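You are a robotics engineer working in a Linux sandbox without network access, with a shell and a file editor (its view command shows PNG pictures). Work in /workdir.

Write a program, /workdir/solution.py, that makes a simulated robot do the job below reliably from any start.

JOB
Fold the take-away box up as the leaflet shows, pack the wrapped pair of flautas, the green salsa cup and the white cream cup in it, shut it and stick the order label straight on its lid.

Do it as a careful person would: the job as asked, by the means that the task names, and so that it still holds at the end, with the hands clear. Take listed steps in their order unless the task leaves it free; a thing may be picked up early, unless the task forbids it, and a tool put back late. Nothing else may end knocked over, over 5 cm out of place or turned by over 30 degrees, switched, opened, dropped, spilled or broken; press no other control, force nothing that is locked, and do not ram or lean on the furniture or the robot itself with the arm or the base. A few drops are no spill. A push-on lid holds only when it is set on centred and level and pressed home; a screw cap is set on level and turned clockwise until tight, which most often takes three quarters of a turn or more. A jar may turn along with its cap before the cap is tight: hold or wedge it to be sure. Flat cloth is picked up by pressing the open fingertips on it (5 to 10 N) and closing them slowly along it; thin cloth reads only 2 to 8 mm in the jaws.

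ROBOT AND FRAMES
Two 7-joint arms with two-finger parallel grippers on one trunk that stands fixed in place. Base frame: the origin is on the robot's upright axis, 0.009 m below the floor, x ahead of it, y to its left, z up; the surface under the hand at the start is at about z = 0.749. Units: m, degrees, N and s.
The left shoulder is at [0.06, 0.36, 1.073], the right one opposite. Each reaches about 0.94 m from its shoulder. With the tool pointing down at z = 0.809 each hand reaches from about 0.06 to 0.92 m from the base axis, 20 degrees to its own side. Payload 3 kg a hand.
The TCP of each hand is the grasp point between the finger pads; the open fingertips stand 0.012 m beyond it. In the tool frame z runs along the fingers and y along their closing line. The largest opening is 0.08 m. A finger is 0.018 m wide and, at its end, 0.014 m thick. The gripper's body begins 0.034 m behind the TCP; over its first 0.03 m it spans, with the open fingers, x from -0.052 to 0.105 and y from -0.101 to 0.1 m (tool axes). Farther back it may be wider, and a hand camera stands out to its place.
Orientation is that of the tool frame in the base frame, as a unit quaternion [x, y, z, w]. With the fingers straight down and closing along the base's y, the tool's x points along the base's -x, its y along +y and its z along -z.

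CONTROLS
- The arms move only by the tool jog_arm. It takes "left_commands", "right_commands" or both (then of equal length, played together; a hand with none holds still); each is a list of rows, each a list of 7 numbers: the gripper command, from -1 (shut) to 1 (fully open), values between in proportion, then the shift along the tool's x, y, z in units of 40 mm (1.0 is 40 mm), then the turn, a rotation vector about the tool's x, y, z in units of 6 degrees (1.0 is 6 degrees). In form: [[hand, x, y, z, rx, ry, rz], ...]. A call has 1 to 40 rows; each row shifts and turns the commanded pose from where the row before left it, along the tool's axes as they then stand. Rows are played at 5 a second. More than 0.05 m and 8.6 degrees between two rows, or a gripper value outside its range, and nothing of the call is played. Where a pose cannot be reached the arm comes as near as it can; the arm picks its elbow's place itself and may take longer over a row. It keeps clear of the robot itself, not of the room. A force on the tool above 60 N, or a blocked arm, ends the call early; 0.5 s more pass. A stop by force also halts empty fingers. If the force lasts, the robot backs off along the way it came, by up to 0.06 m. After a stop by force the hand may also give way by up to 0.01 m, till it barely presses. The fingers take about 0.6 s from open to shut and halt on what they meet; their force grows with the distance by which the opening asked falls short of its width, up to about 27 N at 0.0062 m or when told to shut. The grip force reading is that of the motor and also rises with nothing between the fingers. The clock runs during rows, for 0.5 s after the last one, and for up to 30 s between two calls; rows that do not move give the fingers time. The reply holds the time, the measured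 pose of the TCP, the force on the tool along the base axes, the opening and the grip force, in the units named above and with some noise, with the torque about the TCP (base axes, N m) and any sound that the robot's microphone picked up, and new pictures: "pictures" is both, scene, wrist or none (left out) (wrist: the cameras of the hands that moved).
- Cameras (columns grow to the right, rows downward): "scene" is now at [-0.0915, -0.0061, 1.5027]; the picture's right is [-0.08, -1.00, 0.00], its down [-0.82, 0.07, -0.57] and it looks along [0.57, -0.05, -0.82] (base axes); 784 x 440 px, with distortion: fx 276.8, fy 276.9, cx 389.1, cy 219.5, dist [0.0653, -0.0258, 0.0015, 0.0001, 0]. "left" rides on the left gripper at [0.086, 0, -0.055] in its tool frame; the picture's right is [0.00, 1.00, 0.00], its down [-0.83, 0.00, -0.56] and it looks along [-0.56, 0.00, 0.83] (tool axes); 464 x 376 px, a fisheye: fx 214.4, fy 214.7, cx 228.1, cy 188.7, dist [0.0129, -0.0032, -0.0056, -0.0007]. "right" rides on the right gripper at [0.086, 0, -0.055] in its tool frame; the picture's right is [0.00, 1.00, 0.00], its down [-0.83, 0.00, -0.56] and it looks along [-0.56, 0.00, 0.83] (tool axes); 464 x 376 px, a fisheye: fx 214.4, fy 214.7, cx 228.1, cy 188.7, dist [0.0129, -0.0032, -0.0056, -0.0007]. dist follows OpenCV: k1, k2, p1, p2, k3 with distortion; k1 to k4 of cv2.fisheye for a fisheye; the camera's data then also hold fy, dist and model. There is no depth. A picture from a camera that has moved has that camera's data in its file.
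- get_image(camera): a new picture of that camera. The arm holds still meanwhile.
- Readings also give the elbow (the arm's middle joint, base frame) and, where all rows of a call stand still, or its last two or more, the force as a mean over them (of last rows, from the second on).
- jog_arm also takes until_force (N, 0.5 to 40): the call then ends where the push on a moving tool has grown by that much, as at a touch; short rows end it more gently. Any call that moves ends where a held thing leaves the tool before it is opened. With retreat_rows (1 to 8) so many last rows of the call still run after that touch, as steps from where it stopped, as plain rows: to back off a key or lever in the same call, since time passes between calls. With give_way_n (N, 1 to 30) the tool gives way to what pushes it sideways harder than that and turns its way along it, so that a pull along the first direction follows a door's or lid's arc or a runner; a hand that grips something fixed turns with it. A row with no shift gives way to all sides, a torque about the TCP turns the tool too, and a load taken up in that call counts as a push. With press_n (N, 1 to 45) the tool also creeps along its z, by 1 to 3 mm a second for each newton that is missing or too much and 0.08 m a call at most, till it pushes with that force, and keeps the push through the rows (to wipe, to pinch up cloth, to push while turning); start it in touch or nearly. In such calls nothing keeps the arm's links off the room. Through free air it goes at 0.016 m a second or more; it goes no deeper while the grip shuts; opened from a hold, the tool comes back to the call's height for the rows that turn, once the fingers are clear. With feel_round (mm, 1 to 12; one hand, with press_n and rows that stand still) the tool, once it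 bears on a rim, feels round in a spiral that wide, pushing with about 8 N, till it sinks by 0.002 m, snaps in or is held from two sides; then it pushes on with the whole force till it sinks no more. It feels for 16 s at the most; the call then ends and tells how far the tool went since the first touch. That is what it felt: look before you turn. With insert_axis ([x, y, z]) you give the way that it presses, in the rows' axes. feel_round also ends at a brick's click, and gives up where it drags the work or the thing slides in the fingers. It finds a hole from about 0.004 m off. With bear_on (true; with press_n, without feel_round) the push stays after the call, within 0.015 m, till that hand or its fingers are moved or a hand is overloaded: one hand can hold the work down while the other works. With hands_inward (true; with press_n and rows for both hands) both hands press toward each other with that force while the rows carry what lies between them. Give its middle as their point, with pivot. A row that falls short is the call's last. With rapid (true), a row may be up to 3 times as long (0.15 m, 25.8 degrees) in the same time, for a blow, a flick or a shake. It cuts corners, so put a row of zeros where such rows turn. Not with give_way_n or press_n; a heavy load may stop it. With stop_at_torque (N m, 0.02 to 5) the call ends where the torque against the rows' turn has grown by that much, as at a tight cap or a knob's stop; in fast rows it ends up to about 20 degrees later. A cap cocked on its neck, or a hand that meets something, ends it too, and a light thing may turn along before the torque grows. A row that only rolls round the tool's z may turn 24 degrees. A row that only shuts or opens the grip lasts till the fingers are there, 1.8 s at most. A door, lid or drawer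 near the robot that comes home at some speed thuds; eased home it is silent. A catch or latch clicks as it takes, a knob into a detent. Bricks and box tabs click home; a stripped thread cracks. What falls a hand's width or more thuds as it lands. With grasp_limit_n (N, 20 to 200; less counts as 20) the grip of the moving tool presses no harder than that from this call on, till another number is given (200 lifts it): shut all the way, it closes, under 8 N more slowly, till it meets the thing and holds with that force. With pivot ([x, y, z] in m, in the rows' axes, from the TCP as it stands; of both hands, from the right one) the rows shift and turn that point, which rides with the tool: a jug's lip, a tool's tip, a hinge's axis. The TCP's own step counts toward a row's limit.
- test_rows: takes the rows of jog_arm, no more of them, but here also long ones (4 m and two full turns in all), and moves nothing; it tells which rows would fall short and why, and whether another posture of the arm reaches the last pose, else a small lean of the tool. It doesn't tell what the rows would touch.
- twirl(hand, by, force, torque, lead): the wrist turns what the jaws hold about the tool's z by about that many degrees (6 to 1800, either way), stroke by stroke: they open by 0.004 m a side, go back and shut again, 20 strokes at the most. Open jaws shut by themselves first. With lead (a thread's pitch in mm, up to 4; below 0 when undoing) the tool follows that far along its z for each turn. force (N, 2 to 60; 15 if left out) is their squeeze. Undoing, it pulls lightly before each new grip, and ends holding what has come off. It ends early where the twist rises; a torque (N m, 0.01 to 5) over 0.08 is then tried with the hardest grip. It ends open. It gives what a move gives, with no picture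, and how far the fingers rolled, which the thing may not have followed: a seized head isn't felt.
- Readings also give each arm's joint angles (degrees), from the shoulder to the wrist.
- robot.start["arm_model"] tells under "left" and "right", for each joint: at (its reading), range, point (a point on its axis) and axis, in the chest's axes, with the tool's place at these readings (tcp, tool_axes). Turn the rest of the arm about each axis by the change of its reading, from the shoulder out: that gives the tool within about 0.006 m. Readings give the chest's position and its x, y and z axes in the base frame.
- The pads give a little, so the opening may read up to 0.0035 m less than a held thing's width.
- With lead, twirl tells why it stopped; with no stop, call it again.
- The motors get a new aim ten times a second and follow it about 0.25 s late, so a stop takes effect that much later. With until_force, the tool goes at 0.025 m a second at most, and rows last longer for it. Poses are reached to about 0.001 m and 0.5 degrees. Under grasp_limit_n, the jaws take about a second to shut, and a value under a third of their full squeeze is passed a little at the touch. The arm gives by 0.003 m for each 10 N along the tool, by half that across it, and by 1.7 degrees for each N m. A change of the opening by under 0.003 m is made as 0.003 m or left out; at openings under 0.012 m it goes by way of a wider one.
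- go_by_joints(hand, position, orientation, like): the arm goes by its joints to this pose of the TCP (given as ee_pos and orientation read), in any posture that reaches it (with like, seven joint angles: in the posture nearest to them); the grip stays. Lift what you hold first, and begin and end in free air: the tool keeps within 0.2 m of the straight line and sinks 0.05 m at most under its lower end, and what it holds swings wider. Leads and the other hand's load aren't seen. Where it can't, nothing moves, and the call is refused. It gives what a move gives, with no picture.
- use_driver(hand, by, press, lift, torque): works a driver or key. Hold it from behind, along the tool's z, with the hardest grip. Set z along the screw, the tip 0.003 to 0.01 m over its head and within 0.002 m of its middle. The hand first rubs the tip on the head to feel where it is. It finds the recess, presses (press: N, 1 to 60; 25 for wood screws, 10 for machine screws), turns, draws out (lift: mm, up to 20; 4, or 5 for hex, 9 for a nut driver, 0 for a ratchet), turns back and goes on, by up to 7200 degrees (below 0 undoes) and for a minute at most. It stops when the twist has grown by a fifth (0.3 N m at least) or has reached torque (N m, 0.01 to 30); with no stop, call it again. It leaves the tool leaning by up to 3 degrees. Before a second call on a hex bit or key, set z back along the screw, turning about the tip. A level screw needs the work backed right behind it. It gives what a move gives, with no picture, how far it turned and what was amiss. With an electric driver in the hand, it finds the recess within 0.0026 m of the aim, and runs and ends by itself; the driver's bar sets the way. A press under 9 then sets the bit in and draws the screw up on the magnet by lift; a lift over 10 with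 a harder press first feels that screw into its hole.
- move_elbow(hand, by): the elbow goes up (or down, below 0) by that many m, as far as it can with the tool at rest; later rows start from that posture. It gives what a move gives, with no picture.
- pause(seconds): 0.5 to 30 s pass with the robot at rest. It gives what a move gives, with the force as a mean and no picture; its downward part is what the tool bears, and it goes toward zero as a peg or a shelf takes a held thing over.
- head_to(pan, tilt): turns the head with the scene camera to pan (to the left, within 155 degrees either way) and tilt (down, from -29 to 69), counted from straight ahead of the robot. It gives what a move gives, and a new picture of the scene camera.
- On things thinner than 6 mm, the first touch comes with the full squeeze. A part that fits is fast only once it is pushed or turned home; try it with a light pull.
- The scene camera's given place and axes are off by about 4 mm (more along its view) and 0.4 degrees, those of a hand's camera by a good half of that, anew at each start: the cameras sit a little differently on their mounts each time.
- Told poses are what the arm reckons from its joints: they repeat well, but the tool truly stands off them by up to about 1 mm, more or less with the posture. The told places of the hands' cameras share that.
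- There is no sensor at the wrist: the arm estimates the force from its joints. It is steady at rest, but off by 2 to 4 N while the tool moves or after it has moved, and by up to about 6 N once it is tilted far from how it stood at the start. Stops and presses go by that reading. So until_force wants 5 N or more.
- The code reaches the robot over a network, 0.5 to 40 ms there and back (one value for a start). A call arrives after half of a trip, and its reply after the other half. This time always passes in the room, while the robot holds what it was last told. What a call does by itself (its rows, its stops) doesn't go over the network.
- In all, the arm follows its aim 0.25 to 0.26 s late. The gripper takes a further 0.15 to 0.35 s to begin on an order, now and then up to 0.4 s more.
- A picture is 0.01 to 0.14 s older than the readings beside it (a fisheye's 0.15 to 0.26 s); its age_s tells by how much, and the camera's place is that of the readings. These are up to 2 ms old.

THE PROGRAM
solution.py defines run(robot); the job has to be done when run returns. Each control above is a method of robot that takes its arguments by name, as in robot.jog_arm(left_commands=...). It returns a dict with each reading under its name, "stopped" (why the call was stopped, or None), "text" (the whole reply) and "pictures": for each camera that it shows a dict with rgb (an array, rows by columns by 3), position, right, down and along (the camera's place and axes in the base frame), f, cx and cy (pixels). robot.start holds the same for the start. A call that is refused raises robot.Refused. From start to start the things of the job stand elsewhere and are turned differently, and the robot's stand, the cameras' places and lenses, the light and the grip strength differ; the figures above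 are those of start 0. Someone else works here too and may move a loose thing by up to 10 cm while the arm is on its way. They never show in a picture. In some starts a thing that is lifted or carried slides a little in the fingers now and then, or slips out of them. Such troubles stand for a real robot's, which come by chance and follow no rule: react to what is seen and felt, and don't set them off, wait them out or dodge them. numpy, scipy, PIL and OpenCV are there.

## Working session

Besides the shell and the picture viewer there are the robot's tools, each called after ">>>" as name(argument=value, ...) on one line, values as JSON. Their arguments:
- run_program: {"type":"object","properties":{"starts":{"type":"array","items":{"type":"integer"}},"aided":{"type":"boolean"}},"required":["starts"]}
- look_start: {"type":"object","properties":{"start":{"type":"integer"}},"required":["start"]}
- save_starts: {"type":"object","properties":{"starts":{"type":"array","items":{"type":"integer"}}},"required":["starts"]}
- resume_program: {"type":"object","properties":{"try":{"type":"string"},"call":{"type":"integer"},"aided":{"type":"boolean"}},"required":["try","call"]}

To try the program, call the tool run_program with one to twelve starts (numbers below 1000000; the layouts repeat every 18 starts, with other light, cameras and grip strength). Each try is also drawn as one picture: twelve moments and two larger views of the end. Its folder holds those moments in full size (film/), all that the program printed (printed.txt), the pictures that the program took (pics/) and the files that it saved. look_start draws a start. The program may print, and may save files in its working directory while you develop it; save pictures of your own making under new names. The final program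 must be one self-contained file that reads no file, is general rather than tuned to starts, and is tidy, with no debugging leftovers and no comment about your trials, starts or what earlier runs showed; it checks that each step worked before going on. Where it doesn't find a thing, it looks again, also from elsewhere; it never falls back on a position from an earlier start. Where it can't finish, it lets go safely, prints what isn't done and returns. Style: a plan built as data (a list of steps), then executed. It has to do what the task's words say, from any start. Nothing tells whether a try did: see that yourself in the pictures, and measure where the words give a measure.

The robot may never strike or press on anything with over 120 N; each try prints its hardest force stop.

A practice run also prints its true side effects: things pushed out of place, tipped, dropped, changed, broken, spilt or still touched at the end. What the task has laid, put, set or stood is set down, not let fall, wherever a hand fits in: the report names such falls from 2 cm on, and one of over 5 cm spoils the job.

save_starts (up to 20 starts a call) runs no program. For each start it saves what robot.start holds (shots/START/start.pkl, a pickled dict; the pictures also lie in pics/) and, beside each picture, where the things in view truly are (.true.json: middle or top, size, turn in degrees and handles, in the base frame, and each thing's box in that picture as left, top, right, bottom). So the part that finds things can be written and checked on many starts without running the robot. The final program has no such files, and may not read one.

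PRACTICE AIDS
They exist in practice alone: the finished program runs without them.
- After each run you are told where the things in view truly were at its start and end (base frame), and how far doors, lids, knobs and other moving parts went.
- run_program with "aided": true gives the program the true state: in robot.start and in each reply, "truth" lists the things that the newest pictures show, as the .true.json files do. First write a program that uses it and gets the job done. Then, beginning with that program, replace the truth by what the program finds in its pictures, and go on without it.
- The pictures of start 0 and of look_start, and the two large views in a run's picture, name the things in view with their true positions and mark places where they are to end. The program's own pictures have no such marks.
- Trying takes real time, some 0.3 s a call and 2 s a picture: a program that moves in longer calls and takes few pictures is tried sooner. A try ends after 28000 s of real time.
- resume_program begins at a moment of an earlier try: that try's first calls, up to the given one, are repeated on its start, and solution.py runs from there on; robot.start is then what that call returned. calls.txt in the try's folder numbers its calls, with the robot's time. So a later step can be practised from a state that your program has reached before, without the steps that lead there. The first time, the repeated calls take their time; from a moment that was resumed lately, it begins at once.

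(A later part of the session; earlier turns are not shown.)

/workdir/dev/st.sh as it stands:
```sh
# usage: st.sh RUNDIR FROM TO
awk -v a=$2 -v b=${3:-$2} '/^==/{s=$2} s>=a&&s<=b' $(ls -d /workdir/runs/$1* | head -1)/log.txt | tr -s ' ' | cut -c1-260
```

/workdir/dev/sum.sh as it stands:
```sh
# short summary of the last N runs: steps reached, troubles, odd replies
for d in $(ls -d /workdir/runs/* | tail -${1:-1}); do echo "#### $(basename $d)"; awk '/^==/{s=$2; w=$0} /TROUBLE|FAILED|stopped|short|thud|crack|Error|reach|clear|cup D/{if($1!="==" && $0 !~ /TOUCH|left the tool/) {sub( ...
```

```bash
cd /workdir && sh dev/sum.sh 12 | grep -v 'cup D'; grep -h 'cup D' runs/095*/log.txt | awk '{printf "%.1f ", $3-$4}'
```

```text
#### 095_start54
32:TROUBLE the lid does not go down
== 32 shut the lid @334
#### 095_start55
28:TROUBLE the cream cup is no longer to be seen
28:TROUBLE the cream cup is no longer to be seen
28:TROUBLE the cream cup is no longer to be seen
28:TROUBLE the cream cup is no longer to be seen
== 28 pack the cream cup @289
#### 095_start56
3: t74 L[-62 75 45] d[-86 -0 93] w2.9 left SHORT: row 1 (row 1: the arm would meet the other arm; short by 0.013 m and 0.0 degrees) 
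END box[1 1 1] y-0 t0 BW=91 L=92 RIW=92 RWT=87 TF=88 flaut[35 11 16] y-0 t0 salsa[-23 -56 15] y55 t0 cream[-24 34 15] y4 t0 label[1 -32 64] y1 t2
#### 095_start57
25: t360 L[0 0 110] d[-0 3 2] w69.9 left SHORT: row 12 (row 12: joint 4 at its end (1 is at the shoulder); short by 0.004 m and 2.0 degrees) 
25: t373 L[0 0 100] d[0 1 -16] w43.0 left SHORT: row 5 (row 5: joint 4 at its end (1 is at the shoulder); short by 0.016 m and 0.0 degrees) 
25:TROUBLE the flautas are not in the fingers
25: t387 L[0 0 110] d[-0 3 2] w69.9 left SHORT: row 13 (row 13: joint 4 at its end (1 is at the shoulder); short by 0.004 m and 2.0 degrees) 
25: t398 L[0 0 100] d[-1 2 -10] w43.0 left SHORT: row 5 (row 5: joint 4 at its end (1 is at the shoulder); short by 0.01 m and 0.0 degrees) 
25:TROUBLE the flautas are not in the fingers
25:TROUBLE the flautas are not in the fingers
25:TROUBLE the flautas are not in the fingers
== 25 pack the flautas @209
#### 095_start58
END box[-0 2 2] y0 t0 BW=91 L=92 TF=88 flaut[35 15 16] y0 t0 salsa[-20 -55 15] y64 t0 cream[-22 38 15] y36 t0 label[-2 -34 64] y-2 t2
#### 095_start59
END box[1 1 1] y0 t0 BW=91 L=92 flaut[35 1 16] y0 t0 salsa[-24 -56 16] y-63 t0 cream[-24 35 16] y-52 t0 label[-0 -36 64] y-1 t2
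#### 095_start60
END box[-0 2 1] y0 t0 BW=91 L=92 flaut[34 7 16] y0 t0 salsa[-20 -53 15] y-83 t0 cream[-20 34 15] y-84 t0 label[-2 -35 64] y-1 t2
#### 095_start61
32:TROUBLE the lid does not go down
== 32 shut the lid @336
#### 095_start62
END box[0 -0 1] y1 t0 BW=91 L=92 RWT=88 flaut[34 12 16] y1 t0 salsa[-21 -55 15] y62 t0 cream[-22 31 15] y30 t0 label[2 -34 64] y1 t2
#### 095_start63
25:TROUBLE the flautas are not in the fingers
25:TROUBLE the flautas are not in the fingers
25:TROUBLE the flautas are not in the fingers
25:TROUBLE the flautas are not in the fingers
== 25 pack the flautas @214
#### 095_start64
END box[0 2 1] y-0 t0 BW=91 L=92 TF=88 flaut[33 9 16] y1 t0 salsa[-17 -56 14] y65 t0 cream[-22 38 14] y25 t0 label[1 -33 64] y-0 t2
#### 095_start65
0:TROUBLE the table's edge is not to be seen
0:TROUBLE the table's edge is not to be seen
== 0 survey the table @0
0.4 1.1 0.4 -0.8 -0.3 0.2 0.2 -0.1 0.3 -0.4 -0.2 0.8 0.6 -0.5 -0.3 -0.8 -0.5 
```

```bash
cd /workdir; for s in 57 63; do sh dev/st.sh 095_start$s 25 | grep -v 'cup\|look\|TROUBLE' | sed 's/left hand out.*//' | head -32 | tr '\n' ';'; echo; echo; done; for d in runs/095* runs/088* runs/093* runs/087*; do echo $(basename $d) $(sed -n '/^== 11/,/^== 12/p' $d/log.txt | sed -n 2p | grep -o 'g[0-9]*') $(sed -n '/^== 25/,/^== 26/p' $d/log.txt | grep 'L\[0 0 8\]\|L\[0 0 100\]\|L\[-20 0 110' | grep -o 'w4.*' | cut -c1-10| head -4 | tr '\n' ';'); done
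```

```text
== 25 pack the flautas @209; t352 L[409 331 927] w79.8 ; by joints left [-0 -22 6 164 3 38 2] None; flautas [314 335 85] err [ 0.6 -0.5 0. ]; t360 L[0 0 110] d[-0 3 2] w69.9 ; flautas [314 336 85] err [0.6 0.5 0. ]; t362 L[0 0 40] w69.9 ; flautas [314 335 85] err [ 0.6 -0.5 0. ]; t364 L[0 0 36] w67.0 ; t366 L[0 0 8] w67.0 ; t369 L[0 0 8] w46.2 ; t371 L[0 0 8] w43.0 ; t373 L[0 0 100] d[0 1 -16] w43.0 ; t376 L[314 335 887] w43.0 ; t378 L[409 335 927] w80.0 ; by joints left [-32 -26 41 162 26 42 -14] None; by joints left [-6 -21 12 163 7 38 -1] None; flautas [315 336 82] err [ 0.6 0.5 -3. ]; t387 L[0 0 110] d[-0 3 2] w69.9 ; flautas [315 336 -91] err [0.6 0.5 4. ]; t390 L[0 0 40] w69.9 ; flautas [315 335 90] err [ 0.6 -0.5 5. ]; t392 L[0 0 36] w67.0 ; t393 L[0 0 8] w67.0 ; t395 L[0 0 8] w46.0 ; t397 L[0 0 8] w43.0 ; t398 L[0 0 100] d[-1 2 -10] w43.0 ; t401 L[316 335 887] w43.0 ; t404 L[409 335 927] w80.0 ; by joints left [-32 -26 40 162 25 42 -14] None; by joints left [-6 -21 12 163 7 39 -0] None; flautas [316 336 82] err [ 0.6 0.5 -4. ];

== 25 pack the flautas @214; t362 L[512 353 938] w79.9 ; flautas [449 337 -74] err [ 1.5 -0.1 -1. ]; t365 L[0 0 110] w69.8 ; flautas [448 338 -74] err [ 0.5 0.9 -1. ]; t368 L[0 0 40] w69.8 ; flautas [449 335 -73] err [ 1.5 -2.1 0. ]; t370 L[0 0 36] w67.0 ; t372 L[0 0 8] w67.0 ; t374 L[0 0 8] w45.7 ; t376 L[0 0 8] w42.1 ; t378 L[0 0 100] w42.1 ; t380 L[449 335 906] w42.1 ; t383 L[459 335 938] w79.9 ; flautas [450 336 -78] err [ 1.5 -1.1 -4. ]; t387 L[0 0 110] w69.8 ; flautas [451 338 -71] err [2.5 0.9 3. ]; t389 L[0 0 40] w69.8 ; flautas [454 337 -73] err [ 5.5 -0.1 1. ]; t391 L[0 0 36] w67.0 ; t393 L[0 0 8] w67.0 ; t395 L[0 0 8] w46.1 ; t396 L[0 0 8] w42.1 ; t398 L[0 0 100] w42.1 ; t400 L[454 337 906] w42.1 ; t403 L[464 337 938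] w79.9 ; flautas [455 338 -74] err [ 1.5 -1.1 -2. ]; t406 L[0 0 110] w69.8 ; flautas [455 339 -78] err [ 1.5 -0.1 -6. ]; t409 L[0 0 40] w69.8 ; flautas [458 339 -73] err [ 4.5 -0.1 -1. ]; t410 L[0 0 40] w69.8 ;

095_start54 g37 w47.3 g9 ;w47.3 g8 ;w47.3 g9 ;
095_start55 g35 w47.2 g15 ;w47.2 g14 ;w47.2 g15 ;
095_start56 g35 w47.8 g16 ;w47.8 g16 ;w47.8 g16 ;
095_start57 g32 w46.2 ;w43.0 ;w43.0 left;w46.0 ;
095_start58 g26 w47.7 g6 ;w47.7 g6 ;w47.7 g7 ;
095_start59 g45 w47.6 g12 ;w47.6 g12 ;w47.6 g12 ;
095_start60 g36 w46.9 g14 ;w46.9 g13 ;w46.9 g14 ;
095_start61 g39 w47.3 g11 ;w47.3 g12 ;w47.3 g11 ;
095_start62 g32 w48.0 g13 ;w48.0 g13 ;w48.0 g13 ;
095_start63 g39 w45.7 ;w42.1 ;w42.1 ;w46.1 ;
095_start64 g30 w47.9 g6 ;w47.9 g6 ;w47.9 g6 ;
095_start65
088_start1 g41 w47.6 g6 ;w47.6 g6 ;w47.6 g7 ;
088_start10 g46 w47.9 g12 ;w47.9 g12 ;w47.9 g12 ;
088_start15 g25 w48.0 g7 ;w48.0 g7 ;w47.8 g6 ;
088_start16 g37 w46.7 g11 ;w46.7 g11 ;w46.7 g11 ;
088_start17 g35 w48.5 g13 ;w48.5 g12 ;w48.5 g13 ;
088_start2 g30 w47.0 g7 ;w47.0 g7 ;w47.0 g6 ;
088_start5 g56
088_start8 g31 w47.7 g10 ;w47.7 g10 ;w47.7 g10 ;
093_start1 g42 w47.6 g7 ;w47.6 g7 ;w47.6 g7 ;
093_start5 g33 w47.1 g9 ;w47.1 g9 ;w47.1 g9 ;
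087_start1 g42 w47.6 g7 ;w45.6 ;w47.3 g8 ;w47.3 g8 ;
087_start10 g46 w47.9 g12 ;w47.9 g12 ;w47.9 g12 ;
087_start11 g36 w48.3 g10 ;w48.3 g10 ;w48.3 g10 ;
087_start12 g24 w48.8 g9 ;w48.8 g9 ;w48.8 g9 ;
087_start13 g25 w48.6 g12 ;w48.6 g12 ;w48.6 g13 ;
087_start14 g55 w47.7 g18 ;w47.7 g18 ;w47.7 g18 ;
087_start8 g31 w47.5 g11 ;w47.5 g11 ;w47.5 g11 ;
087_start9 g24 w47.9 g9 ;w47.9 g8 ;w47.9 g8 ;
```

```bash
cd /workdir && ls && wc -l src/*.py
```

```text
dev
pics
runs
shots
solution.py
src
start0
tmp
   14 src/a_head.py
  238 src/b_motion.py
   52 src/c_box.py
  226 src/d_sight.py
  165 src/e_find.py
  136 src/f_aims.py
  667 src/g_job.py
   74 src/h_plan.py
 1572 total
```

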